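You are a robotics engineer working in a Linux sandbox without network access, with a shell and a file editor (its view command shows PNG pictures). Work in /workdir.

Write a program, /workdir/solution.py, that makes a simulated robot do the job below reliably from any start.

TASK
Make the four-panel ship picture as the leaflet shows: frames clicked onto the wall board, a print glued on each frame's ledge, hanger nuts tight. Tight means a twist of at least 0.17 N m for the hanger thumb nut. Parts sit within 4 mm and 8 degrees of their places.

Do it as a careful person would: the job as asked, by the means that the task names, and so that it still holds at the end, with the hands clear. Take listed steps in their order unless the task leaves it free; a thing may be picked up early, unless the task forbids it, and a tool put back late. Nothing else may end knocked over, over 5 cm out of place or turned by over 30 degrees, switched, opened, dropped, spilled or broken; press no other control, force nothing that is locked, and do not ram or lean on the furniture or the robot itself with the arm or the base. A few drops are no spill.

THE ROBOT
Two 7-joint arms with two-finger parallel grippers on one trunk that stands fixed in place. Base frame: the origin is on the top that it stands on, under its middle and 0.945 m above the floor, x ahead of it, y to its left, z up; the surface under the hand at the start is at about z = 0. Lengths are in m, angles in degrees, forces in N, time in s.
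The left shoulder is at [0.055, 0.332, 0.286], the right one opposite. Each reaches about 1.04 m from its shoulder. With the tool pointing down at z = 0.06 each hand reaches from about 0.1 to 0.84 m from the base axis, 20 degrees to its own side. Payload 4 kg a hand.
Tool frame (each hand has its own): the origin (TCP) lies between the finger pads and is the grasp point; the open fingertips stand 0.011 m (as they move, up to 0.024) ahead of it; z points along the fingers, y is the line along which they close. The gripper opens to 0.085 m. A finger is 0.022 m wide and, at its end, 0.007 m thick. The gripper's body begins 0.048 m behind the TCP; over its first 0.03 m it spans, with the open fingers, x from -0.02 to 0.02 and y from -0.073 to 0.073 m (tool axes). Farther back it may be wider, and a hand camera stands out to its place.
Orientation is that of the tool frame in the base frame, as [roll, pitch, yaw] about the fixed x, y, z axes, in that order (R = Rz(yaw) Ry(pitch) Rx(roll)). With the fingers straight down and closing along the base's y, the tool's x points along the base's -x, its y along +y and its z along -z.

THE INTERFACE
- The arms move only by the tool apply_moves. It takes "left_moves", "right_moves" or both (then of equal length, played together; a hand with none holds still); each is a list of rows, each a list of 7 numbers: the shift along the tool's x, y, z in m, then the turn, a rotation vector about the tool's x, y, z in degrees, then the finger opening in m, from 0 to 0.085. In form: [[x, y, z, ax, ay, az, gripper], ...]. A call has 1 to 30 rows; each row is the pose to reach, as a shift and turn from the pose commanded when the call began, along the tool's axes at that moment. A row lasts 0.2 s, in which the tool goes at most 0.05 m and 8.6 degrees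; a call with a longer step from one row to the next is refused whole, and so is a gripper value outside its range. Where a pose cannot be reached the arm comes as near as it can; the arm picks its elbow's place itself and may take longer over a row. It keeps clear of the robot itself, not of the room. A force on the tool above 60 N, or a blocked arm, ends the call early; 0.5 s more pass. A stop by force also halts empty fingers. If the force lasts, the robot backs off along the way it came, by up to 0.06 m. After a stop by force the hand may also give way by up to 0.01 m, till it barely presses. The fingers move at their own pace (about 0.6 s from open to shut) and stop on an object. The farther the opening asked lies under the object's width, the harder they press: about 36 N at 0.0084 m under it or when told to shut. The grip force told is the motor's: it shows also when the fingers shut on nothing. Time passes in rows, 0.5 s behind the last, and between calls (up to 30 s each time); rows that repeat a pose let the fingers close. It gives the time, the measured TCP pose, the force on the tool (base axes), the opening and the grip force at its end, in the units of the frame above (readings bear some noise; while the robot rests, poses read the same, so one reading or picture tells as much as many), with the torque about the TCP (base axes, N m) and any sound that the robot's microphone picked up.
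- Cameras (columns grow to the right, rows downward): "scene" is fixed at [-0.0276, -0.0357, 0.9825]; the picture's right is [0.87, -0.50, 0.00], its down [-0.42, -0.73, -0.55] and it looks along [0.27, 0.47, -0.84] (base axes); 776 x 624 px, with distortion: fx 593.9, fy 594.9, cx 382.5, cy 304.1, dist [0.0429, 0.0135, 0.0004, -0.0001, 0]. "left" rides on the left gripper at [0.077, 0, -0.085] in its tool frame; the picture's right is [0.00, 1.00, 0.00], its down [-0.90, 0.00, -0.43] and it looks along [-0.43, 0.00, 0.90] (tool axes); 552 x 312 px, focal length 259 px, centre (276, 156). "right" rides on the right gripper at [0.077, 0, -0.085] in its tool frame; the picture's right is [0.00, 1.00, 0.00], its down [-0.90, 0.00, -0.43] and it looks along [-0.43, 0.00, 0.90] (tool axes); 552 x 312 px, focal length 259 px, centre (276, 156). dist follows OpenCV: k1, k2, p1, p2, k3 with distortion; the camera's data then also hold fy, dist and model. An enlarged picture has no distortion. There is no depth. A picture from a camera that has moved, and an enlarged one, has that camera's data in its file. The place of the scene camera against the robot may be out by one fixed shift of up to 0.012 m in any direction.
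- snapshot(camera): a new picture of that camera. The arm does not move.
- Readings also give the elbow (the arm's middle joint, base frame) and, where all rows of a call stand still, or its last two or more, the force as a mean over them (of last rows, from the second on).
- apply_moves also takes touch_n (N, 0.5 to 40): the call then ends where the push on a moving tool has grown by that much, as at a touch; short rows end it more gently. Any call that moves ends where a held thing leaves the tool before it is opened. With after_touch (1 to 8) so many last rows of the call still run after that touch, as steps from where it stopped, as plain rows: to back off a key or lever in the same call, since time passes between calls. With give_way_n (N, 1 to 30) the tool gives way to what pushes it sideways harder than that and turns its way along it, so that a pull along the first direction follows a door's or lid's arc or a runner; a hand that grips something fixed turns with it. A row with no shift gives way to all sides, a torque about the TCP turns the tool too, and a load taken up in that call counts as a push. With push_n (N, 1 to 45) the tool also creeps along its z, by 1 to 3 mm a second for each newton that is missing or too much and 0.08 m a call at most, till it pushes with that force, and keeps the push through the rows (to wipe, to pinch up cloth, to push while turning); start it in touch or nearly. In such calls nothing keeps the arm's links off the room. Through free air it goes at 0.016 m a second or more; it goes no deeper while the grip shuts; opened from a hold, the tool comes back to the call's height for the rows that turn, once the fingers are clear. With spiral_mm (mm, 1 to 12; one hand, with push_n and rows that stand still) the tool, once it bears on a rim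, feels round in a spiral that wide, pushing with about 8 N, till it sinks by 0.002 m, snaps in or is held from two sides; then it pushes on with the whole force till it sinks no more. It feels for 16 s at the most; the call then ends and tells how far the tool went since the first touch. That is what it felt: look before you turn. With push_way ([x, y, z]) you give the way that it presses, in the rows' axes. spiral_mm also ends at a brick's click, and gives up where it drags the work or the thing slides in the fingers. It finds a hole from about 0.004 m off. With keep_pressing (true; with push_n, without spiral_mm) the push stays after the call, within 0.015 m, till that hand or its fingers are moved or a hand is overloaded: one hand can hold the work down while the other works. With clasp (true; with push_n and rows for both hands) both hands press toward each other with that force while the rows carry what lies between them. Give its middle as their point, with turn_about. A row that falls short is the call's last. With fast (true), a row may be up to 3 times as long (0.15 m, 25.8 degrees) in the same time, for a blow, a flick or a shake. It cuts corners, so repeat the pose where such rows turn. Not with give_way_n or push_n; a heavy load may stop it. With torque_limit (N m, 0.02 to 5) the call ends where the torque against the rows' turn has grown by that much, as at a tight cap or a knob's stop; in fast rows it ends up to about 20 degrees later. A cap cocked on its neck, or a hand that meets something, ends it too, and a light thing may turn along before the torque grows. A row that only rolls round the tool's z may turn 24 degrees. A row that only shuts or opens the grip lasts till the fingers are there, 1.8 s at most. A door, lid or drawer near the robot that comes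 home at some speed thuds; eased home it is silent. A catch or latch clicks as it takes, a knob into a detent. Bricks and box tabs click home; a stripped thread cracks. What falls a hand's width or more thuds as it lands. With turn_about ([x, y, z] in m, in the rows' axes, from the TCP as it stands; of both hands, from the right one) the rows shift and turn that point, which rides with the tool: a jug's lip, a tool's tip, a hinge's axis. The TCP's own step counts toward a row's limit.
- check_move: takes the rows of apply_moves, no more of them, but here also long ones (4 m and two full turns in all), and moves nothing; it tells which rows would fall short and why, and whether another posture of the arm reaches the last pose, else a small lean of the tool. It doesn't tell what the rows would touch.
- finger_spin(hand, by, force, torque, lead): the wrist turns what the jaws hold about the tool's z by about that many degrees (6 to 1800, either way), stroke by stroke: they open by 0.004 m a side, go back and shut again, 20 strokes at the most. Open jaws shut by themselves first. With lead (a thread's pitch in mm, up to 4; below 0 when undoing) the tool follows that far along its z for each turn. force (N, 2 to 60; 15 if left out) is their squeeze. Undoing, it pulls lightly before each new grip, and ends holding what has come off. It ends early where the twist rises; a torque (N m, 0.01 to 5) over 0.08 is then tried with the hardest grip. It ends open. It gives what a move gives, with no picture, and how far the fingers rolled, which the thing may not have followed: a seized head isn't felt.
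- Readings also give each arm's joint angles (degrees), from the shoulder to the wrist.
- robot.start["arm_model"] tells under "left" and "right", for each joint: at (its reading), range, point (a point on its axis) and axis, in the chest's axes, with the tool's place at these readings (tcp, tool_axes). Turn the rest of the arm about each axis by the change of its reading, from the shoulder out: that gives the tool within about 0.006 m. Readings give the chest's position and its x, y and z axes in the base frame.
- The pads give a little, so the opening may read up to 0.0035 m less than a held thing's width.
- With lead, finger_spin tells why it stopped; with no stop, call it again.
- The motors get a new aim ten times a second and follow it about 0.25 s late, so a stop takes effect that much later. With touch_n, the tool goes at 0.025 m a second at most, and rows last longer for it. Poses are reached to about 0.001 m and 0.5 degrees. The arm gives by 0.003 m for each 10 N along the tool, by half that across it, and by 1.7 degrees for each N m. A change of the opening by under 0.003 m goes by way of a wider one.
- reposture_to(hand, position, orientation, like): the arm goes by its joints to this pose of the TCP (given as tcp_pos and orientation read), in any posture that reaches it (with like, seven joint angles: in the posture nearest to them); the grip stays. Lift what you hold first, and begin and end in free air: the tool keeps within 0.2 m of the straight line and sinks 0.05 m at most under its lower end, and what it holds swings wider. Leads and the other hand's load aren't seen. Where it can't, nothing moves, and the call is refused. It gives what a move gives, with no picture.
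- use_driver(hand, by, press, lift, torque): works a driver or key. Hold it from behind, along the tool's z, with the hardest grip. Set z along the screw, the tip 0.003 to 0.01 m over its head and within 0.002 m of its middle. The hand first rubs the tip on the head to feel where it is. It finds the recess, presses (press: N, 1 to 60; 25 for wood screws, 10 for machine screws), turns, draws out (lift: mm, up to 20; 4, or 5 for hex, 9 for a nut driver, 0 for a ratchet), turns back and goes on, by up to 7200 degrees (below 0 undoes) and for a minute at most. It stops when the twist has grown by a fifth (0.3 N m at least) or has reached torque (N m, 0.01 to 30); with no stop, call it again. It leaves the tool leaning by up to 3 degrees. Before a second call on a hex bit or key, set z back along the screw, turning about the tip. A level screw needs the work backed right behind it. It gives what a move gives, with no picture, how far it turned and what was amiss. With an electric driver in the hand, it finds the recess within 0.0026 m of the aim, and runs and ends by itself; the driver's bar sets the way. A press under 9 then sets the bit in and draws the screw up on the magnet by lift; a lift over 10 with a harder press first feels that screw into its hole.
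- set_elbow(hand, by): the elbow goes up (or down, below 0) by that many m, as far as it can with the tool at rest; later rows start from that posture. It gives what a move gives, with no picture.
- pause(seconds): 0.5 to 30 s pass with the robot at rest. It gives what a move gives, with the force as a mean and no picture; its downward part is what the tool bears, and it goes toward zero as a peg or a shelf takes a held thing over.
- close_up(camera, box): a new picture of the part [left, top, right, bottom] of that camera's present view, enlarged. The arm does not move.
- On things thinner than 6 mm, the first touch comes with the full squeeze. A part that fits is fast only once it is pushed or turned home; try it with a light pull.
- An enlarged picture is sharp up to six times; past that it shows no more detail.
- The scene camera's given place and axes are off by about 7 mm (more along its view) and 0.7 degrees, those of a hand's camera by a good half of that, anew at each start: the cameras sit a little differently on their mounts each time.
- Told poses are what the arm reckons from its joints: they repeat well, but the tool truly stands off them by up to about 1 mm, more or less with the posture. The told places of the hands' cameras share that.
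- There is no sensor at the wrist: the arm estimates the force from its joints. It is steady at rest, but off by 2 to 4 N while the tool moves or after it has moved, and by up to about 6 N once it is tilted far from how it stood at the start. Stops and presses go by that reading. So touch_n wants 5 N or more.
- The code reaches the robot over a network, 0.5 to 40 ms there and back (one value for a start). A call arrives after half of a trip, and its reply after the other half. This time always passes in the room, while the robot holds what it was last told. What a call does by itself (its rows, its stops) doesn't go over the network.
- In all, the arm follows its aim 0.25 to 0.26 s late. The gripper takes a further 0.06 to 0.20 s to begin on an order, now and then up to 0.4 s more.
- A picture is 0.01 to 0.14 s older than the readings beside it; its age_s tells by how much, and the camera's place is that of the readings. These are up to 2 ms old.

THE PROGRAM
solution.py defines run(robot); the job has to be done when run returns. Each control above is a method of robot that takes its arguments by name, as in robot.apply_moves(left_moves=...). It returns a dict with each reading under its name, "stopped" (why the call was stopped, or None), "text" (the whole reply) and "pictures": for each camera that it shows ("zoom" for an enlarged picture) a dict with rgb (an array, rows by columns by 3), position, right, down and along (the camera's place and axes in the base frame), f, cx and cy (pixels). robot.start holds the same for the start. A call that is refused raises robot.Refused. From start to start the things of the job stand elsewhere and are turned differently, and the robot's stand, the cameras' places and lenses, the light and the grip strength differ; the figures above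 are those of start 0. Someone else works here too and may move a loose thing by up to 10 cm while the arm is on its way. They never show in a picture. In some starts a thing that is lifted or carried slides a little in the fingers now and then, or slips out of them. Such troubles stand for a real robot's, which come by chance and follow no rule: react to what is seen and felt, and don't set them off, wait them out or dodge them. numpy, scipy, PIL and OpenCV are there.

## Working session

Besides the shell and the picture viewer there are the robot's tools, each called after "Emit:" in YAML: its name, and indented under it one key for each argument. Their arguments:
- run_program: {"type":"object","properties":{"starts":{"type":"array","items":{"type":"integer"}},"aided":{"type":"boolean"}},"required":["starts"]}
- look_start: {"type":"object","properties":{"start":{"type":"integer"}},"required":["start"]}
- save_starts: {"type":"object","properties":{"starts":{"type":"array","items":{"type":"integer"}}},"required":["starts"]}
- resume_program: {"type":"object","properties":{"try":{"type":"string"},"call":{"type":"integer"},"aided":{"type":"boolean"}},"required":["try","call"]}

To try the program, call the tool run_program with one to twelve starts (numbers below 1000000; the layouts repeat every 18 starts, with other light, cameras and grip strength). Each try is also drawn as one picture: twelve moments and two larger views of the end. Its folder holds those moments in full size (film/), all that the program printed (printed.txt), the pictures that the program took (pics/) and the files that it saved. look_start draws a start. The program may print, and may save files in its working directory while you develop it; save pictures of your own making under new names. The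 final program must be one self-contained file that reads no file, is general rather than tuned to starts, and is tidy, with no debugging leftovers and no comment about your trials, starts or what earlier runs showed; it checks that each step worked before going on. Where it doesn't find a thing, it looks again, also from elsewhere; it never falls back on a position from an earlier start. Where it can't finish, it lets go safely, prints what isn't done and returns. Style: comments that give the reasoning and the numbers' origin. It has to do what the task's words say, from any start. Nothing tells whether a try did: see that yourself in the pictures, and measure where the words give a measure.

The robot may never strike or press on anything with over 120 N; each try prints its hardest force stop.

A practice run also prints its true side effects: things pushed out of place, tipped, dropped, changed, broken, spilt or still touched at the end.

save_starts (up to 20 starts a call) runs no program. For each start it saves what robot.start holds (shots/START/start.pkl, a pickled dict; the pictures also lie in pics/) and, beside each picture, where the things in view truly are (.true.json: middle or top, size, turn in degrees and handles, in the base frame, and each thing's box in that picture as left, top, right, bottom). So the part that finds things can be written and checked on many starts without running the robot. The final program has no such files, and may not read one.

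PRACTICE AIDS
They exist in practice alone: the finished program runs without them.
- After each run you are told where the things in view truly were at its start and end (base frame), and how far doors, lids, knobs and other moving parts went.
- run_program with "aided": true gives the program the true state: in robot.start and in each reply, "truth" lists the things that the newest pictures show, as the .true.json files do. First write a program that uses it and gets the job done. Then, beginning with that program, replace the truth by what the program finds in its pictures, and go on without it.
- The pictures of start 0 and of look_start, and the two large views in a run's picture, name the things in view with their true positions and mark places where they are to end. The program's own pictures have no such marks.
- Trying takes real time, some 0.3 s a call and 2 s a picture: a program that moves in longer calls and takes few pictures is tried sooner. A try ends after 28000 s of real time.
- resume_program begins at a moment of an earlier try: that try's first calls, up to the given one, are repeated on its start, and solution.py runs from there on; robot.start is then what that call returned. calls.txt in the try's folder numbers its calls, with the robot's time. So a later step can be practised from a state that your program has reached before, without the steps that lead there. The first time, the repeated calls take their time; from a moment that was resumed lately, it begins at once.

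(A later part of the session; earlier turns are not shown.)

```bash
cd /workdir; cat src/50_scout.py src/60_move.py
```

```text
# ---------------------------------------------------------------- finding things

SIGHT = shift(0.077, 0, -0.085) @ turn("y", -15.5)  # a line of sight that passes well over the fingertips
SUPPORTS = np.array([0, 0.01, 0.014, 0.018, 0.036])  # bench, hanger rest, board, print rest, frames on the board
SURE = 0.55  # share of its edges by which a thing counts as seen; wrong fits stay under a half
CLEAR = 0.7  # the same for the board, whose long edges also fit when it is shifted
# A thing that has fallen may lean on another, and a nut may stand on edge. A fit makes up for 8 degrees or so.
TILTS = {FRAME: (10, 22), PRINT: (10, 22), HANGER: (18, 36), NUT: (20, 40, 65, 90)}
PRINTS = ["rock print", "bow print", "stern print", "wave print"]  # the leaflet's row, studs on top


class Scout:
    """Keeps the room's picture of the bench true, by the hand cameras."""

    def __init__(self, room):
        self.room = room
        self.middle = 0.0  # of the job, along the bench
        self.sheet = []  # the leaflet, once it is seen: it hides things and shows pictures of others
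        self.extent = []  # where the job's things were first seen
        self.lost = []  # things that were looked for in vain
        self.tints = {arm: [] for arm in room.arms}

    def look(self, point, distance, arms=None, bearings=None, lean=0, shun=()):
        """Takes a camera to see the point from about that far, but not from the places to shun.

        Gives its arm and bearing.
        """
        bearings = range(0, 360, 30) if bearings is None else bearings
        choices = list(itertools.product((distance, 0.7 * distance + 0.11), bearings, range(-30, 31, 15)))
        sights = np.array([shift(*point) @ turn("z", b) @ turn("y", t) @ shift(z=d) for d, b, t in choices])
        line = point + np.linspace(0.3, 1, 8)[:, None, None] * (sights[:, :3, 3] - point)
        tall = [t for t in self.room.things if gap(t.pose, shift(*point)) < 0.02]
        hidden = (self.room.distance(line, tall) < 0.005).any(0) & (self.room.leaflet is not None)
        extra = [5 * (d != distance) + 0.4 * abs(t - lean) for d, _, t in choices] + 30 * hidden
        for place in shun:
            extra += 25 * (np.cos(np.radians(22)) * norm(sights[:, :3, 3] - point) * norm(place - point)
                           < (sights[:, :3, 3] - point) @ (place - point)) * (norm(place - point) < 1.5 * distance)
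        options = []
        for arm in arms or [arm for arm in self.room.arms if arm.held is None]:
            cost, joints = arm.postures((sights @ DOWN @ inverse(SIGHT))[:, None], arm.opening, skip=[arm.other])
            cost += extra + arm.other.cost_of_parking
            options.append((cost.min(), arm, joints[cost.argmin()], choices[cost.argmin()][1]))
        cost, arm, joints, bearing = min(options, key=lambda option: option[0])
        if not np.isfinite(cost):
            raise Trouble("no camera gets a view of (%.2f, %.2f)" % (point[0], point[1]))
        arm.other.park()
        arm.travel(joints)
        return arm, bearing

    def overview(self, x, y, arms=None, bearings=(90, 270)):
        """A wide view in a list, or none if the place is out of reach. Its long side runs across the bench."""
        try:
            arm, _ = self.look(np.array([x, y, 0]), 0.5, arms, bearings)
        except Trouble:
            return []
        view = arm.picture()
        self.tints[arm].append(view.bench_colour())
        arm.tint = np.median(self.tints[arm], 0)
        return [view]

    def sweep(self, x, offsets):
        return [view for offset in offsets for view in self.overview(x, self.middle + offset)]

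    def find(self, kind, views, masks, count):
        """The things of a kind that the views show most clearly, none of them in or behind the masks."""
        seen, found = [], []
        for view in views:
            for contrast, pose in view.candidates(kind, masks + self.sheet)[:count + 2]:
                _, pose, share, _ = view.locate(Thing(kind, pose), pose, 0.004, SLIDING)
                if contrast * share > 0.3:
                    seen.append((contrast * share, view, pose))
        for _, view, pose in sorted(seen, key=lambda s: -s[0]):
            same = [t for t in found if to_box(pose[:3, 3], t.pose, 1.6 * t.size) <= 0]
            if not same:
                found.append(Thing(kind, pose))
                found[-1].identify(view)
            elif gap(same[0].pose, pose) < 0.01:
                same[0].identify(view)
        return found[:count]

    def find_leaflet(self, views, board):
        """The leaflet stands behind the board. Its foot gives the distance, its sides the rest."""
        strips = [(contrast, view, pose) for view in views for contrast, pose in view.candidates(LEAFLET_FOOT, [board])
                  if 0.05 < pose[0, 3] - board.pose[0, 3] < 0.3 and abs(pose[1, 3] - board.pose[1, 3]) < 0.12
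                  and abs(wrap(yaw_of(pose), 180)) < 15]
        fits = []
        for _, view, pose in sorted(strips, key=lambda strip: -strip[0])[:3]:
            foot = flat(pose[0, 3] - 0.015, pose[1, 3], 0, wrap(yaw_of(pose), 180))
            fits.append(view.match(LEAFLET, foot @ LEAN, 0.06, np.array([0, 0.05, 0, 0, 0, 0])))
        if fits:
            self.sheet = [Thing(LEAFLET, max(fits, key=lambda fit: fit.share).pose)]
            self.room.leaflet = self.sheet[0].pose @ inverse(LEAN)

    def take_stock(self, views):
        """Lists all things anew, the large ones first: the smaller are not looked for in these."""
        things = self.find(BOARD, views, [], 1)
        if not things:
            raise Trouble("the wall board is not to be seen")
        self.find_leaflet(views, things[0])
        for kind, count in ((PRINT, 4), (FRAME, 4), (BOTTLE, 1), (HANGER, 2), (NUT, 2)):
            things += self.find(kind, views, things, count)
        things += [Thing(PRINT_REST, t.pose @ shift(z=-0.0165)) for t in things if t.kind is PRINT]
        things += self.find(HANGER_REST, views, [t for t in things if t.kind is not HANGER], 1)
        self.room.things = things

    def calibrate(self, arm):
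        """Finds how the camera truly sits, from views of the large things from near and far, all round."""
        large = [t for t in self.room.things if t.kind in (BOARD, PRINT, FRAME)]
        target = min(large, key=lambda t: norm(t.pose[:3, 3] - arm.chain.foot) - 0.25 * (t.kind is BOARD))
        views, used = self.overview(*target.pose[:2, 3], [arm], None), []
        for distance, lean in ((0.3, -15), (0.2, 0), (0.26, 15), (0.2, -15)):
            fresh = [b for b in range(0, 360, 30) if all(abs(wrap(b - u)) > 50 for u in used)]
            try:
                used.append(self.look(target.pose[:3, 3], distance, [arm], fresh, lean)[1])
                views.append(arm.picture())
            except Trouble:
                continue
        self.fit_mount(arm, views, large)
        return views[:1]

    @staticmethod
    def fit_mount(arm, views, large):
        """Unknown are the mount, off by some 5 mm and half a degree, and the things, which lie level."""
        for reach in (0.016, 0.006, 0.003):
            groups = []
            for thing in large:
                enough = 150 if thing.kind is not PRINT else 70  # points: half of its edges
                shown = [v for v in views if len(v.edges(thing.kind, thing.pose, ())[0]) > enough]
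                fits = [v.match(thing.kind, thing.pose, reach) for v in shown]
                matches = [fit.matches[0] for fit in fits if fit.share > 0.65 and gap(fit.pose, thing.pose) < 1.5 * reach]
                if len(matches) > 2:
                    groups.append((thing, matches))
            if not groups:
                raise Trouble("the %s camera could not be calibrated" % arm.side)
            spread = np.array([[0.005] * 3 + [0.6] * 3] + [[0.01, 0.01, 0.0007, 0.1, 0.1, 5]] * len(groups))

            def errors(steps):
                mount, *moves = (nudge(step) for step in steps.reshape(-1, 6) * spread)
                return np.concatenate([steps] + [match.errors(thing.pose @ move, mount)
                                                 for (thing, matches), move in zip(groups, moves) for match in matches])

            steps = least_squares(errors, np.zeros(spread.size), loss="soft_l1", ftol=1e-4).x.reshape(-1, 6) * spread
            arm.mount = nudge(steps[0])
            for (thing, _), step in zip(groups, steps[1:]):
                thing.pose = thing.pose @ nudge(step * (SLIDING > 0))

    def survey(self, scene):
        """Looks the bench over. The scene camera is aimed at the job, which tells where to begin."""
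        self.middle = (scene["position"] - scene["along"] * scene["position"][2] / scene["along"][2])[1]
        views = []
        for offset in (0, -0.3, 0.3):
            views += self.overview(0.27, self.middle + offset)
            boards = self.find(BOARD, views, [], 1)
            if boards:
                self.middle = boards[0].pose[1, 3]
                break
        views += self.sweep(0.27, (0.22, 0.44, -0.22, -0.44))
        self.take_stock(views)
        for arm in sorted(self.room.arms, key=lambda arm: -np.abs(arm.joints - arm.home).max()):
            views += self.calibrate(arm)
        self.take_stock(views)
        self.extent = [thing.pose for thing in self.room.things]

    @staticmethod
    def settle(thing, matches, pose):
        """A thing that seems nearly level and at the height of a support lies on it; sight is less exact."""
        heights = SUPPORTS + thing.size[2] / 2
        height = heights[np.abs(heights - pose[2, 3]).argmin()]
        if tilt_of(pose) < (3.5 if thing.kind.radius > 0.05 else 6 if len(matches) > 1 else 9) and abs(height - pose[2, 3]) < 0.003:
            return adjust(matches, flat(*pose[:2, 3], height, yaw_of(pose)), SLIDING)
        return pose

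    def close_view(self, thing, shun):
        arm, _ = self.look(thing.pose[:3, 3], max(0.2, 1.9 * thing.kind.radius), shun=shun)
        return arm.picture(thing.kind, thing.pose)

    def fit(self, thing, view, pose, reach, freedom):
        """A Fit in one view; it is worth the less if other things hide more than half of the edges there."""
        fit = view.locate(thing, pose, reach, freedom, self.room.over(thing, pose))
        shown = sum(len(match.points) for match in fit.matches)
        part = min(2 * shown / max(len(view.edges(thing.kind, fit.pose, ())[0]), 1), 1)
        return fit._replace(share=fit.share * part, merit=fit.merit * part)

    @staticmethod
    def stances(thing, view, tilts, supports):
        """Poses that the thing may have where the view shows it, tilted any way, its lowest corner on a support."""
        middle, kind = thing.pose[:3, 3], thing.kind
        for tilt, support, half_turn in itertools.product(tilts, supports, (0, 180) if kind is HANGER else (0,)):
            for bearing in range(0, 360, 45) if tilt else (0,):
                pose = turn("z", bearing) @ turn("x", tilt) @ turn("z", yaw_of(thing.pose) + half_turn - bearing)
                rise = support + max(-carry(pose, kind.points)[:, 2].min(), kind.size[2] / 2) - middle[2]
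                yield shift(*middle + (view.eye - middle) * rise / (view.eye - middle)[2]) @ pose

    def cross_check(self, thing, views, pose):
        """The Fit in two views at once, where a wrong height or tilt cannot hold."""
        for reach, freedom in ((0.008, LOOSE), (0.002, LOOSE), (0.001, RESTING / 5)):
            fits = [self.fit(thing, view, pose, reach, freedom) for view in views]
            matches = [match for fit in fits for match in fit.matches]
            pose = adjust(matches, pose, LOOSE)
        return Fit(matches, pose, min(fit.share for fit in fits), sum(fit.merit for fit in fits))

    def inspect(self, thing):
        """Whether a close look finds the thing near its last place, however it lies; takes its pose if so.

        Unless it clearly lies level at the height that it had, it takes a second look from aside.
        """
        try:
            view = self.close_view(thing, thing.eyes[-2:] if thing.doubtful else ())
            thing.eyes.append(view.eye)
            level_on = [thing.foot] if thing.marks else [thing.foot, *SUPPORTS[np.abs(SUPPORTS - thing.foot) > 0.003]]
            fits = [self.fit(thing, view, pose, 0.01, RESTING) for pose in self.stances(thing, view, [0], level_on)]
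            fit = best_of(fits)
            if fit.share > 0.35 and not thing.marks and (fit.share < CLEAR or abs(fit.pose - thing.pose)[2, 3] > 0.002):
                if fit.share < 0.85 and thing.kind in TILTS:
                    leaning = self.stances(Thing(thing.kind, fit.pose), view, TILTS[thing.kind], (0.004, 0.022))
                    fits += [self.fit(thing, view, pose, 0.008, LOOSE) for pose in leaning]
                views = [view, self.close_view(Thing(thing.kind, fit.pose), [view.eye])]
                fits.sort(key=lambda fit: -fit.merit)
                fit = best_of(self.cross_check(thing, views, fit.pose) for fit in fits[:5] if fit.matches)
        except Trouble:
            return False
        if fit.share < SURE or not -0.005 < fit.pose[2, 3] - thing.size[2] / 2 < 0.06:
            return False
        thing.pose, thing.doubtful = self.settle(thing, fit.matches, fit.pose), False
        thing.identify(view, 3)
        thing.learn(view)
        return True

    def seek(self, thing):
        """Makes sure of a thing's place; one that is not there is looked for nearby, then all over.

        Tells whether it was found. If not, it keeps its last pose and counts as lost.
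        """
        self.lost = [t for t in self.lost if t is not thing]
        others = [t for t in self.room.things if t is not thing]
        self.room.things, last = others + [thing], thing.pose
        if self.inspect(thing):
            return True
        # It may have come to lie on other things; only those that look like it are masked.
        masks, tried = [t for t in others if t.kind.colour is thing.kind.colour] + self.sheet, []
        places = [(*last[:2, 3], bearings) for bearings in (None, (0, 180))]
        places += sorted(((x, self.middle + y, (90, 270)) for x in (0.36, 0.17) for y in np.linspace(-0.55, 0.55, 6)),
                         key=lambda place: gap(shift(*place[:2]), last))
        for x, y, bearings in places:
            for view in self.overview(x, y, None, bearings):
                for _, pose in view.candidates(thing.kind, masks)[:3]:
                    if sum(gap(pose, each) < 0.015 for each in tried) < 2:
                        tried.append(pose)
                        thing.pose = pose
                        if self.inspect(thing):
                            return True
                        thing.pose = last
        self.room.things = others
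        self.lost.append(thing)
        return False


# ---------------------------------------------------------------- taking things and putting them down

# width is the thing's, wide the opening before, shut the one asked for: the pads press with 4 N for each
# mm of the difference. poses are the tool's choices in the thing's frame. Only a final grip can mount it.
Grip = namedtuple("Grip", "width wide shut poses costs final")
Plan = namedtuple("Plan", "cost arm grip pose joints", defaults=(np.inf, None, None, None, None))
TILT_COST = 0.02  # for each degree squared; a plain move across the bench costs about 10
REGRIP_COST = 25


def pinch(kind, widths, tips, bearings, spots, most_tilt, final=True, cost=0):
    """Grips from above, with the fingertips that high over the thing's underside.

    Close to the arm's foot and far from it the hand has to tilt about the line that it closes along.
    Then the lower corners of its 22 mm wide fingertips take that height, and move toward the spot.
    """
    poses, costs = [], []
    for bearing, spot, tilt in itertools.product(bearings, spots, range(-most_tilt, most_tilt + 1, 12)):
        lean = np.sin(np.radians(tilt))
        poses.append(shift(0, spot, tips - kind.size[2] / 2) @ turn("z", bearing)
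                     @ shift(-0.016 * lean, 0, 0.011 * abs(lean)) @ turn("y", tilt) @ shift(z=tip_ahead(widths[0])) @ DOWN)
        costs.append(cost + TILT_COST * tilt ** 2 + 200 * abs(spot) * final)
    return Grip(*widths, np.array(poses), np.array(costs), final)


ACROSS, ALONG = (90, 270), (0, 180)
SIDE = shift(z=-0.0025) @ turn("y", 60) @ DOWN  # the bottle's body, with the wrist well over the bench
GRIPS = {
    # Frames take the hardest grip, which clicks them home; a far one is first drawn near by an end wall.
    FRAME: [pinch(FRAME, (0.073, 0.082, 0.0), 0.011, ACROSS, (0, 0.02, -0.02), 36),
            pinch(FRAME, (0.014, 0.04, 0.0), 0.004, ALONG, (0.067, -0.067), 24, False)],
    # Prints and hangers are thin: the fingertips go nearly to their undersides, or past them on the print rest.
    PRINT: [pinch(PRINT, (0.058, 0.07, 0.054), -0.007, ACROSS, (0, 0.025, -0.025), 24),
            pinch(PRINT, (0.058, 0.07, 0.054), 0.0004, ACROSS, (0, 0.025, -0.025), 36, cost=15)],
    HANGER: [pinch(HANGER, (0.022, 0.036, 0.016), 0.0004, ACROSS, (0, 0.01, -0.01), 48),
             pinch(HANGER, (0.052, 0.066, 0.046), 0.0004, ALONG, (0,), 48, False)],
    NUT: [pinch(NUT, (0.024, 0.038, 0.018), 0.003, range(15, 360, 30), (0,), 48)],
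    BOTTLE: [Grip(0.038, 0.07, 0.0325, turn("z", range(0, 360, 15)) @ SIDE, np.zeros(24), True)],
}


class Mover:
    """Takes things up, carries them and puts them down, with whichever arm does it best."""

    def __init__(self, robot):
        self.room = Room()
        self.arms = [Arm(robot, side, self.room) for side in ("left", "right")]
        self.scout = Scout(self.room)
        self.fitted = {}  # the parts that are on the board, and their poses in its frame

    def choose(self, kind, near, name=None):
        """The loose thing of that kind and name that lies nearest to a pose."""
        def loose(things, name=None):
            return [t for t in things if t.kind is kind and t not in self.fitted and name in (None, t.name)]

        lost = loose(self.scout.lost, name)
        for thing in loose(self.room.things):
            if thing.doubtful:
                self.scout.seek(thing)
        for thing in lost + [Thing(kind, shift(*near[:2, 3], kind.size[2] / 2))]:
            if not loose(self.room.things, name):
                self.scout.seek(thing)
        if not loose(self.room.things, name):
            for thing in loose(self.room.things):  # it may go by a wrong name: all are looked at afresh
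                thing.doubtful, thing.marks, thing.motifs = True, [], Counter()
            raise Trouble("the %s is not to be found" % (name or kind.name))
        return min(loose(self.room.things, name), key=lambda t: gap(t.pose, near))

    def landings(self, arm, thing, grip, pose, targets):
        """Costs, and joints over each target, for a thing that is held with the tool at that pose in its frame."""
        tools = np.asarray(targets) @ pose
        skip = self.room.under(thing, targets[0]) + list(self.fitted) + [arm.other]
        return arm.postures(np.stack([LIFT @ tools, tools, tools @ BACK], 1), grip.wide, skip=skip)

    def plan(self, thing, pose, targets, final=True, arms=None):
        """The cheapest way to take the thing from that pose to one of the targets."""
        options, best = [], Plan()
        for arm, grip in itertools.product(arms or self.arms, GRIPS[thing.kind]):
            if grip.final or not final:
                tools, under = pose @ grip.poses, self.room.under(thing, pose)
                costs, joints = arm.postures(np.stack([tools @ BACK, tools, LIFT @ tools], 1), grip.wide,
                                             skip=under + [arm.other])
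                costs += grip.costs + arm.other.cost_of_parking
                tips = fingertips(tools, grip.wide, grip.width)
                room = [tips[..., 2]] + [to_box(tips, t.pose, t.size) for t in under if t is not thing]
                costs[np.min(room, (0, 2)) < -0.0015] = np.inf
                options += [Plan(cost, arm, grip, *rest) for cost, *rest in zip(costs, grip.poses, joints)]
        for option in sorted(options, key=lambda option: option.cost):
            if option.cost >= best.cost:
                break
            cost = option.cost + self.landings(option.arm, thing, option.grip, option.pose, targets)[0].min()
            best = option._replace(cost=cost) if cost < best.cost else best
        return best

    def spots(self, thing, *near):
        """Free places on the bench, each with the poses that the thing can have there; nearest first.

        They lie among the job's things, since nothing is known of the bench beyond them.
        """
        others = [t for t in self.room.things if t is not thing]
        hull = cv2.convexHull(np.float32([pose[:2, 3] for pose in self.scout.extent]))
        corners = np.c_[thing.kind.loops[0][0], np.zeros(len(thing.kind.loops[0][0]))]
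        outline = np.vstack([corners + part * (np.roll(corners, 1, 0) - corners) for part in np.arange(0, 1, 0.2)])
        turns = turn("z", range(0, max(thing.kind.period, 30), 30))
        places = [shift(x, self.scout.middle + y, thing.size[2] / 2)
                  for x in np.arange(0, 0.6, 0.02) for y in np.arange(-0.6, 0.6, 0.02)]
        spots = []
        for place in sorted(places, key=lambda place: sum(gap(place, pose) for pose in near)):
            # A hand points straight down from 0.24 to 0.73 from its arm's foot.
            reach = min(gap(place, shift(*arm.chain.foot)) for arm in self.arms)
            if (0.26 < reach < 0.68 and cv2.pointPolygonTest(hull, tuple(place[:2, 3]), False) > 0
                    and all(gap(place, spot[0]) > 0.08 for spot in spots) and len(spots) < 10):
                points = np.array([carry(place @ each, np.vstack([outline, outline / 2])) for each in turns])
                free = np.min([to_box(points, t.pose, t.size) for t in others] + [self.room.distance(points, [thing])], (0, 2))
                if free.max() > 0.025:
                    spots.append(place @ turns[free > 0.02])
        return spots

    def reach_for(self, thing, plan):
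        """Brings the open fingers round the thing as planned, after two looks on the way down."""
        arm, matches = plan.arm, []
        if not np.isfinite(plan.cost):
            raise Trouble("the %s is out of reach" % thing.name)
        thing.doubtful = True
        arm.other.park()
        arm.grip(plan.grip.wide)
        arm.travel(plan.joints)
        for back, reach in ((BACK, 0.01), (shift(z=-0.03), 0.002))[:1 if thing.kind is BOTTLE else 2]:
            arm.line(thing.pose @ plan.pose @ back)
            view = arm.picture(thing.kind, thing.pose)
            found, pose, share, _ = view.locate(thing, thing.pose, reach, RESTING, self.room.over(thing, thing.pose))
            if share < SURE or gap(pose, thing.pose) > 0.015:
                raise Trouble("the %s is not where it was" % thing.name)
            matches += found
            thing.pose = Scout.settle(thing, matches, adjust(matches, pose, LOOSE))
            thing.learn(view)
        if arm.creep(thing.pose @ plan.pose) > 0.002:
            raise Trouble("the fingers met something by the %s" % thing.name)

    def pick(self, thing, plan):
        arm, grip = plan.arm, plan.grip
        self.reach_for(thing, plan)
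        arm.grip(grip.shut)
        if not arm.holds(grip):
            raise Trouble("the %s is not between the fingers" % thing.name)
        self.room.things.remove(thing)
        arm.held, arm.hold, thing.pose = thing, grip, inverse(arm.pose) @ thing.pose
        thing.pose[1, 3] = inverse(plan.pose)[1, 3]  # the fingers centre it
        arm.lift()
        return arm

    def carry_to(self, arm, targets):
        """Takes the held thing over the handiest of the targets; gives the number of that one."""
        costs, joints = self.landings(arm, arm.held, arm.hold, inverse(arm.held.pose), targets)
        if not np.isfinite(costs.min()):
            raise Trouble("the %s cannot be brought to its place in this grip" % arm.held.name)
        arm.travel(joints[costs.argmin()])
        return costs.argmin()

    def release(self, arm, opening):
        thing, arm.held = arm.held, None
        thing.pose = arm.pose @ thing.pose
        self.room.things.append(thing)
        arm.grip(opening)

    def set_down(self, arm, targets):
        target = targets[self.carry_to(arm, targets)]
        tool = target @ inverse(arm.held.pose)
        arm.creep(shift(z=-0.02) @ tool)
        thing = arm.held
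        self.release(arm, arm.hold.wide)
        thing.pose, thing.doubtful = target, False
        arm.back_off()

    def fetch(self, thing, targets):
        """Gets the thing into a hand that can bring it to a target, by way of a free spot if that is handier."""
        plan = self.plan(thing, thing.pose, targets)
        for spot in self.spots(thing, thing.pose, targets[0]) if plan.cost > 2 * REGRIP_COST else ():
            onward = np.array([self.plan(thing, pose, targets).cost for pose in spot])
            spot = spot[onward < min(onward.min() + 10, REGRIP_COST * 2)]
            first = self.plan(thing, thing.pose, spot, False) if len(spot) else Plan()
            if first.cost + onward.min() < plan.cost:
                self.set_down(self.pick(thing, first), spot)
                plan = self.plan(thing, thing.pose, targets)
                break
        return self.pick(thing, plan)
```

```bash
cd /workdir; cat src/70_job.py; cat dev/mk.sh dev/s.sh dev/v.sh
```

```text
# ---------------------------------------------------------------- the job

TRIES = 8  # for each step
# How a part goes on the board: its y there, the height of its middle and its choice of turns; the height of
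# what then lies under the fingers; from how far above it is pushed home, and how hard; how far off it may look.
Seat = namedtuple("Seat", "y height turns floor clear force slack")
SEATS = {
    # The clips give way at about 10 N.
    FRAME: Seat(SLOT_Y, 0.025, (0, 180), 0.014, 0.012, 18, 0),
    # The fingers come down on the frame's rim; from there the print sinks to the ledge.
    PRINT: Seat(SLOT_Y, 0.0338, (0,), 0.036, 0.008, 6, 0.008),
    # The middle hole, 4 mm off the hanger's middle, goes over the stud, the small one over the pin.
    HANGER: Seat(STUD_Y + 0.004, 0.016, (0,), 0.014, 0.022, 6, 0.0035),
    # The nut slides over the stud's tip till it meets the thread, 6 mm above the hanger.
    NUT: Seat(STUD_Y, 0.031, range(0, 360, 30), 0.018, 0.012, 6, 0.004),
}
# Where a part does not go home, it is offered again this far off: its chamfers catch within 1.5 mm.
NUDGES = 0.0012 * np.array([[0, 0], [0, 0], [1, 0], [-1, 0], [0, 1], [0, -1]])
# The bottle is taken by its side, and glue comes out with the nozzle down; a second hand takes it by the foot.
FOOT_GRIP = Grip(0.038, 0.06, 0.0325, shift(z=-0.0505) @ turn("z", (90, -90)), np.zeros(2), True)
SIDE_GRIP = GRIPS[BOTTLE][0]._replace(poses=SIDE[None])
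NOZZLE = 0.113  # ahead of the TCP in the foot grip
DABS = list(itertools.product((-0.0265, 0.0265), (-0.045, 0, 0.045)))  # on a frame's long ledges
NUT_TURNS = 6  # the thread's pitch is 1 mm


def on_board(x, y, height):
    """Pose in the board's frame; height counts from the bench."""
    return shift(x, y, height - BOARD.size[2] / 2)


def framed(slots):
    """The board with frames on it: they hide much of it, but their edges serve as well."""
    frames = [(rectangle(0.073, 0.148, x, SLOT_Y), 0.0345, 0.014) for x in slots]
    rims = [(rectangle(0.061, 0.136, x, SLOT_Y)[::-1], 0.036, None) for x in slots]
    return Kind(BOARD.name, BOARD.size, 360, wooden, BOARD.loops + frames, rims, faintest=0.025, blur=0.01)


class Job(Mover):
    def __init__(self, robot):
        super().__init__(robot)
        self.scene = robot.start["pictures"]["scene"]
        self.board = self.gluer = self.bottle_home = None
        self.glued = set()
        self.parts = {}  # (kind, x on the board): the part fitted there

    def steps(self):
        """(what, how, ...) in the leaflet's order."""
        steps = [("look the bench over", self.survey)]
        steps += [("click on frame %d" % (i + 1), self.mount, FRAME, x) for i, x in enumerate(SLOTS)]
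        steps += [("glue the ledges", self.glue), ("put the glue back", self.put_bottle_back)]
        for name, x in zip(PRINTS, SLOTS):
            steps += [("lay the " + name, self.mount, PRINT, x, name), ("press the " + name, self.press_print, x)]
        steps += [("put on hanger %d" % (i + 1), self.mount, HANGER, x) for i, x in enumerate(STUDS)]
        for i, x in enumerate(STUDS):
            steps += [("put on nut %d" % (i + 1), self.mount, NUT, x), ("tighten nut %d" % (i + 1), self.tighten, x)]
        return steps

    def attempt(self, what, how, *args):
        for tried in range(TRIES):
            try:
                if tried:
                    self.recover()
                how(*args)
                return True
            except Exception as trouble:  # also a refused call, or a fit that finds nothing to work on
                print("%s: %s" % (what, trouble))
        return False

    def recover(self):
        """Empties both hands and takes them up from the work."""
        for arm in self.arms:
            arm.line(rest=3)
            if arm.held is not None and not arm.holds(arm.hold):
                thing, arm.held = arm.held, None
                thing.pose, thing.doubtful = arm.pose @ thing.pose, True
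                thing.pose = flat(*thing.pose[:2, 3], thing.size[2] / 2, yaw_of(thing.pose))
                self.room.things.append(thing)
            if arm.held is None and arm.squeeze > 3:
                arm.grip(min(arm.opening + 0.01, OPEN))
            if arm.held is None and arm.pose[2, 3] < 0.09:
                arm.back_off()
        for arm in self.arms:
            if arm.held is not None and arm.held.kind is BOTTLE:
                self.put_bottle_back()
            elif arm.held is not None:
                self.set_down(arm, np.concatenate(self.spots(arm.held, arm.pose)[:3]))

    def survey(self):
        self.scout.survey(self.scene)
        self.board = next(thing for thing in self.room.things if thing.kind is BOARD)

    # ------------------------------------------------------------ putting parts on the board

    def see_board(self):
        """Measures the board anew, with an empty hand: each click and each turn shifts it a little."""
        board = self.board
        arm, _ = self.scout.look(board.pose[:3, 3], 0.36)
        view = arm.picture(board.kind, board.pose)
        _, pose, share, _ = view.locate(board, board.pose, 0.008, SLIDING, self.room.over(board, board.pose))
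        if share > CLEAR and board not in self.scout.lost:
            board.pose = pose
        elif not self.scout.seek(board):
            raise Trouble("the wall board is not to be seen")
        for part, place in self.fitted.items():
            part.pose = board.pose @ place

    def board_from(self, arm):
        """The board's pose as it shows from close by, which shares the arm's error.

        The hand's load hides much, so what is known of the board's place counts a good deal.
        """
        board = self.board
        _, pose, share, _ = arm.picture().locate(board, board.pose, 0.001, SLIDING / 10, self.room.over(board, board.pose))
        return pose if share > CLEAR else board.pose

    def see_load(self, arm):
        """Measures how the held part sits. Its height and tilt are only believed if it has clearly slid."""
        part = arm.held
        view = arm.picture(part.kind, arm.pose @ part.pose)
        view.load, guess = [], view.tool @ part.pose
        pads = part.pose[[0, 2, 1], :3]  # it slides in the plane of the pads
        near = view.locate(part, guess, 0.003, plane=pads)
        far = view.locate(part, guess, min(0.015, part.kind.radius / 3), plane=pads)
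        far = view.locate(part, far.pose, 0.003, plane=pads)
        matches, pose, share, _ = near if near.merit > 0.88 * far.merit else far
        if share < SURE:
            raise Trouble("the %s does not show in the fingers" % part.name)
        change = inverse(guess) @ pose
        if abs(change[2, 3]) < 0.0015 and tilt_of(change) < (2 if part.kind.radius > 0.05 else 5):
            pose = adjust(matches, guess, SLIDING)
        part.pose = inverse(view.tool) @ pose

    def offer(self, part, places):
        """Brings a part to one of its places on the board and pushes it down there; gives the arm."""
        seat = SEATS[part.kind]
        arm = self.fetch(part, self.board.pose @ places)
        place = places[self.carry_to(arm, self.board.pose @ places)]
        for nudge_by in NUDGES:
            target = shift(*nudge_by) @ self.board_from(arm) @ place
            self.see_load(arm)
            tool = target @ inverse(part.pose)
            tool[2, 3] += max(seat.floor - fingertips(tool, arm.hold.width)[:, 2].min(), 0)
            arm.creep(shift(z=seat.clear) @ tool)
            arm.true_up(shift(z=seat.clear) @ tool)
            arm.creep(shift(z=-seat.clear - 0.006) @ arm.aim, seat.force)
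            if part.kind is FRAME and "snap" not in arm.text:
                arm.press(25, rest=5)
            # A frame is heard to click. Any other part that is caught stands 5 mm high or more.
            if "snap" in arm.text if part.kind is FRAME else abs(arm.pose[2, 3] - tool[2, 3]) < 0.0028:
                return arm
            arm.line(LIFT @ tool)
        raise Trouble("the %s does not go home" % part.name)

    def sits(self, part, place):
        miss = inverse(self.board.pose @ place) @ part.pose
        return (norm(miss[:3, 3]) < SEATS[part.kind].slack and tilt_of(miss) < 10
                and (part.kind is NUT or abs(yaw_of(miss)) < 8))

    def count_in(self, part, place):
        self.fitted[part], self.parts[part.kind, place[0, 3]] = place, part
        part.pose = self.board.pose @ place
        if part.kind is FRAME:
            self.board.kind = framed([x for kind, x in self.parts if kind is FRAME])

    def mount(self, kind, x, name=None):
        """Puts a part on the board, at x along it, and looks whether it stays there when it is let go."""
        if (kind, x) in self.parts:
            return
        places = on_board(x, SEATS[kind].y, SEATS[kind].height) @ turn("z", SEATS[kind].turns)
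        self.see_board()
        part = self.choose(kind, self.board.pose @ places[0], name)
        if not self.sits(part, places[0]):
            arm = self.offer(part, places)
            self.release(arm, arm.hold.width + 0.005)  # between two frames there is no room for more
            if kind is FRAME:
                self.count_in(part, places[0])
            arm.back_off()
            part.pose = self.board.pose @ places[0]
            if kind is not FRAME and self.scout.inspect(part) and not self.sits(part, places[0]):
                part.doubtful = True
                raise Trouble("the %s does not sit in its place" % part.name)
        self.count_in(part, places[0])

    def feel(self, part, opening):
        """Sets the fingertips on a part's top and gives the arm, and how much higher that is than it should be."""
        grip = pinch(part.kind, (opening,) * 3, part.size[2], range(0, 360, 30), (0,), 48)
        tools, plans = part.pose @ grip.poses, []
        for arm in self.arms:
            costs, joints = arm.postures(np.stack([LIFT @ tools, tools], 1), opening,
                                         skip=[self.board, *self.fitted, arm.other])
            costs += grip.costs + arm.other.cost_of_parking
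            plans.append(Plan(costs.min(), arm, grip, tools[costs.argmin()], joints[costs.argmin()]))
        cost, arm, _, tool, joints = min(plans, key=lambda plan: plan.cost)
        if not np.isfinite(cost):
            raise Trouble("the %s is out of reach" % part.name)
        arm.other.park()
        arm.travel(joints)
        arm.line(shift(z=0.012) @ tool, opening)
        arm.creep(shift(z=-0.006) @ tool)
        return arm, arm.pose[2, 3] - tool[2, 3]

    def press_print(self, x):
        """Presses a print onto its glue. One that is felt to lie on the rim is drawn to the frame's middle."""
        part = self.parts[PRINT, x]
        arm, high = self.feel(part, 0.036)
        if high > 0.002:
            arm.lift()
            self.see_board()
            seat = part.pose
            self.scout.inspect(part)
            seen, part.pose = flat(*part.pose[:2, 3], seat[2, 3], yaw_of(part.pose)), seat
            arm, _ = self.feel(part, 0.036)
            arm.press(5, seat @ inverse(seen) @ arm.aim)
            arm.lift()
            raise Trouble("the %s lay %.1f mm high" % (part.name, 1000 * high))
        arm.press(10, rest=10)
        arm.lift()

    def turning_plan(self, nut):
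        """How the nut is best turned, in strokes as long as wrist and room allow; and their length."""
        grip, plans = GRIPS[NUT][0], []
        for arm, stroke in itertools.product(self.arms, (150, 120, 90, 60)):
            tools = nut.pose @ turn("z", np.arange(0, -stroke - 1, -15)) @ grip.poses[:, None]
            costs, joints = arm.postures(np.concatenate([LIFT @ tools[:, :1], tools], 1), grip.wide,
                                         skip=[self.board, *self.fitted, arm.other])
            costs += grip.costs + arm.other.cost_of_parking + 2000 / stroke
            plans.append((Plan(costs.min(), arm, grip, grip.poses[costs.argmin()], joints[costs.argmin()]), stroke))
        return min(plans, key=lambda plan: plan[0].cost)

    def tighten(self, x):
        """Runs the nut down, then turns on with the hardest grip till the pads slip on it.

        The arm's reading of the twist errs by more than the 0.17 N m that is asked for, but slipping can be
        felt: the nut's corners then force the fingers open by up to 1.8 mm. That takes 0.3 N m or more.
        """
        nut = self.parts[NUT, x]
        self.see_board()
        seat = nut.pose
        if not (self.scout.inspect(nut) and gap(nut.pose, seat) < 0.003):
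            nut.pose = seat
        nut.pose = flat(*nut.pose[:2, 3], 0.018 + NUT.size[2] / 2, yaw_of(seat))  # where it ends, on the hanger
        (cost, arm, grip, pose, joints), stroke = self.turning_plan(nut)
        if not np.isfinite(cost):
            raise Trouble("no hand can turn the nut")
        arm.other.park()
        arm.grip(grip.wide)
        arm.travel(joints)
        if arm.creep(nut.pose @ pose) > 0.002:
            raise Trouble("the fingers met something by the nut")

        def sweep(angles):
            """Clockwise about the stud, and down with its pitch. Gives the fingers' opening at the end."""
            if arm.through([nut.pose @ flat(0, 0, -angle / 360000, -angle) @ pose for angle in angles]):
                raise Trouble("the hand was stopped by the nut")
            return arm.opening

        angles, slipped = np.linspace(0, stroke, stroke // 8 + 2), False
        for turned in np.arange(0, NUT_TURNS + 3, stroke / 360):
            nearly_down = turned + stroke / 360 > NUT_TURNS - 0.3
            arm.grip(0.0 if nearly_down else grip.shut)
            if not arm.holds(grip):
                raise Trouble("the nut is not between the fingers")
            least = arm.opening
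            for steps in angles[1:, None] if nearly_down else [angles[1:]]:
                least = min(least, sweep(steps))
                slipped = nearly_down and arm.opening > least + 0.0007  # two steps of the reading
                if slipped:
                    break
            arm.grip(grip.wide)
            if slipped:
                break
            sweep(angles[-2::-1])
        else:
            raise Trouble("the nut does not get tight")
        arm.lift()
        arm, high = self.feel(nut, 0.01)
        arm.lift()
        if high > 0.002:
            raise Trouble("the nut is stuck %.1f mm over the hanger" % (1000 * high))

    # ------------------------------------------------------------ gluing

    def hand_over(self, giver, grip):
        """The other hand takes the bottle in that grip, in free air between the arms; the nozzle points sideways."""
        bottle, taker, far = giver.held, giver.other, shift(z=-0.13)
        outward = np.sign(self.gluer.other.chain.foot[1])
        meetings = np.array([shift(x, y, z) @ turn("z", outward * bearing) @ turn("y", dip) @ turn("z", roll)
                             for x, y, z, bearing, dip, roll in itertools.product(
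                                 (0.3, 0.38), (-0.05, 0.05), (0.25, 0.35), (60, 90, 120), (90, 115), (140, 180, 220))])
        tools = meetings @ inverse(bottle.pose)
        costs, giving = giver.postures(np.stack([tools, tools @ far], 1), grip.wide, skip=[taker])
        plans = []
        for pose in grip.poses:
            more, taking = taker.postures(np.stack([meetings @ pose @ far, meetings @ pose], 1), grip.wide, skip=[giver])
            best = (costs + more).argmin()
            plans.append((costs[best] + more[best], pose, giving[best], taking[best]))
        cost, pose, giving, taking = min(plans, key=lambda plan: plan[0])
        if not np.isfinite(cost):
            raise Trouble("the hands find no place to meet")
        giver.travel(giving)
        taker.grip(grip.wide)
        taker.travel(taking)
        taker.line(giver.pose @ bottle.pose @ pose @ shift(z=-0.05))
        if taker.creep(giver.pose @ bottle.pose @ pose, 8) < 0.003:
            taker.grip(grip.shut)
        if not taker.holds(grip):
            taker.grip(grip.wide)
            taker.line(taker.aim @ far)
            taker.park()
            raise Trouble("the %s hand did not get the bottle" % taker.side)
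        taker.held, taker.hold, bottle.pose, giver.held = bottle, grip, inverse(pose), None
        giver.grip(giver.hold.wide)
        giver.line(giver.aim @ far)
        giver.park()

    def nozzle_plan(self, arm, x):
        """How the arm best holds the nozzle to a frame's ledges: pose is that of the tool at the frame's middle.

        The fingers centre the bottle along the line that they close along, so that should cross the ledge.
        """
        choices = list(itertools.product(range(0, 360, 45), (0, 15, -15, 30, -30)))
        poses = np.array([turn("z", b) @ turn("y", tilt) @ shift(z=NOZZLE) @ DOWN for b, tilt in choices])
        points = [on_board(x, SLOT_Y, 0.09)] + [on_board(x + u, SLOT_Y + v, 0.031) for u, v in DABS]
        costs, joints = arm.postures(self.board.pose @ points @ poses[:, None], FOOT_GRIP.width, skip=[arm.other])
        costs += [10 * abs(np.cos(np.radians(b))) + 2 * TILT_COST * tilt ** 2 for b, tilt in choices]
        return Plan(costs.min(), arm, FOOT_GRIP, poses[costs.argmin()], joints[costs.argmin()])

    def glue(self):
        self.see_board()
        bottle = self.choose(BOTTLE, self.board.pose)
        plans = [self.plan(bottle, bottle.pose, [bottle.pose], arms=[arm.other]) for arm in self.arms]
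        costs = [plan.cost + sum(self.nozzle_plan(arm, x).cost for x in SLOTS) for arm, plan in zip(self.arms, plans)]
        if not np.isfinite(min(costs)):
            raise Trouble("the glue cannot be brought to the frames")
        arm = self.gluer = self.arms[np.argmin(costs)]
        plan = plans[np.argmin(costs)]
        bottle.pose = bottle.pose @ plan.pose @ inverse(SIDE)  # it is round: count its turn from the grip
        try:
            self.pick(bottle, plan._replace(pose=SIDE))
        finally:
            if self.bottle_home is None and arm.other.held is bottle:
                self.bottle_home = level(inverse(LIFT) @ arm.other.aim @ bottle.pose)
        self.hand_over(arm.other, FOOT_GRIP)
        for x in SLOTS:
            if x not in self.glued:
                self.dab(arm, x)
                self.glued.add(x)

    def dab(self, arm, x):
        """The nozzle leaves a dab wherever it touches; each touch also tells how far it stands out."""
        plan = self.nozzle_plan(arm, x)
        arm.travel(plan.joints)
        board = self.board_from(arm)
        tools = [board @ on_board(x + u, SLOT_Y + v, 0.031) @ plan.pose for u, v in DABS]
        tools.sort(key=lambda tool: -tool[:3, 3] @ tool[:3, 0])  # toward the camera's side first
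        out = 0.0
        for tool in tools:
            arm.line(tool @ shift(z=-0.018 - out))
            if not arm.creep(tool @ shift(z=0.012), 5):
                raise Trouble("the nozzle missed the ledge")
            out = max((inverse(arm.pose) @ tool)[2, 3], 0)
            arm.line(tool @ shift(z=-0.018 - out))
        arm.line(LIFT @ (tools[-1] + tools[-2]) / 2)
        frame = board @ on_board(x, SLOT_Y, 0.025)
        if arm.picture(FRAME, frame).dabs(frame) < 2:  # the bottle hides the others
            raise Trouble("no glue shows on the ledge")

    def put_bottle_back(self):
        if self.gluer.held is not None:
            self.hand_over(self.gluer, SIDE_GRIP)
        if self.gluer.other.held is not None:
            self.set_down(self.gluer.other, [self.bottle_home])

    def clear_hands(self):
        self.recover()
        for arm in self.arms:
            arm.park()


def run(robot):
    job = Job(robot)
    steps = job.steps()
    while steps and job.attempt(*steps[0]):
        steps.pop(0)
    job.attempt("clear the hands", job.clear_hands)
    print("Not done: " + "; ".join(step[0] for step in steps) if steps else "The ship picture is finished.")
#!/bin/bash
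# mk.sh [experiment.py] : program + debugging + experiment -> solution.py
cd /workdir; cat src/[0-9]*.py dev/dbg.py dev/dbg2.py "$@" > solution.py; python3 -c "import ast;ast.parse(open('solution.py').read())"
#!/bin/bash
# s.sh run-prefix : short summary of each start
for d in /workdir/runs/$1*; do echo "== $(basename $d) $(grep '^STEP' $d/log.txt | tail -1) | $(tail -1 $d/log.txt | cut -c1-100)"; grep -a "^PRINT\|^FAILED\|Error\|REFUSED\|on board\|thud\|crack" $d/log.txt | cut -c1-${2:-420}; done
#!/bin/bash
# v.sh run from to [width] : log between STEP from and STEP to, tidied
d=$(ls -d /workdir/runs/$1* | head -1); awk -v a=$2 -v b=$3 '/^STEP/{on=($2>=a&&$2<=b)} on' $d/log.txt | grep -v "repost dq=[0-9]* *p.*\] $\|snapshot\|close_up" | sed "s/ q=\[[^]]*\]//; s/[\"']stopped in row [0-9]* ([a-z]* hand): the force on the tool changed by as much.*/TOUCH/; s/stopped in row/row/; s/apply_ //; s/-0\.0,/0,/g; s/ 0\.0,/ 0,/g; s/\[0\.0,/[0,/; s/{'touch_n': \([0-9]*\)}/T\1/; s/, /,/g" | cut -c1-${4:-200}
```

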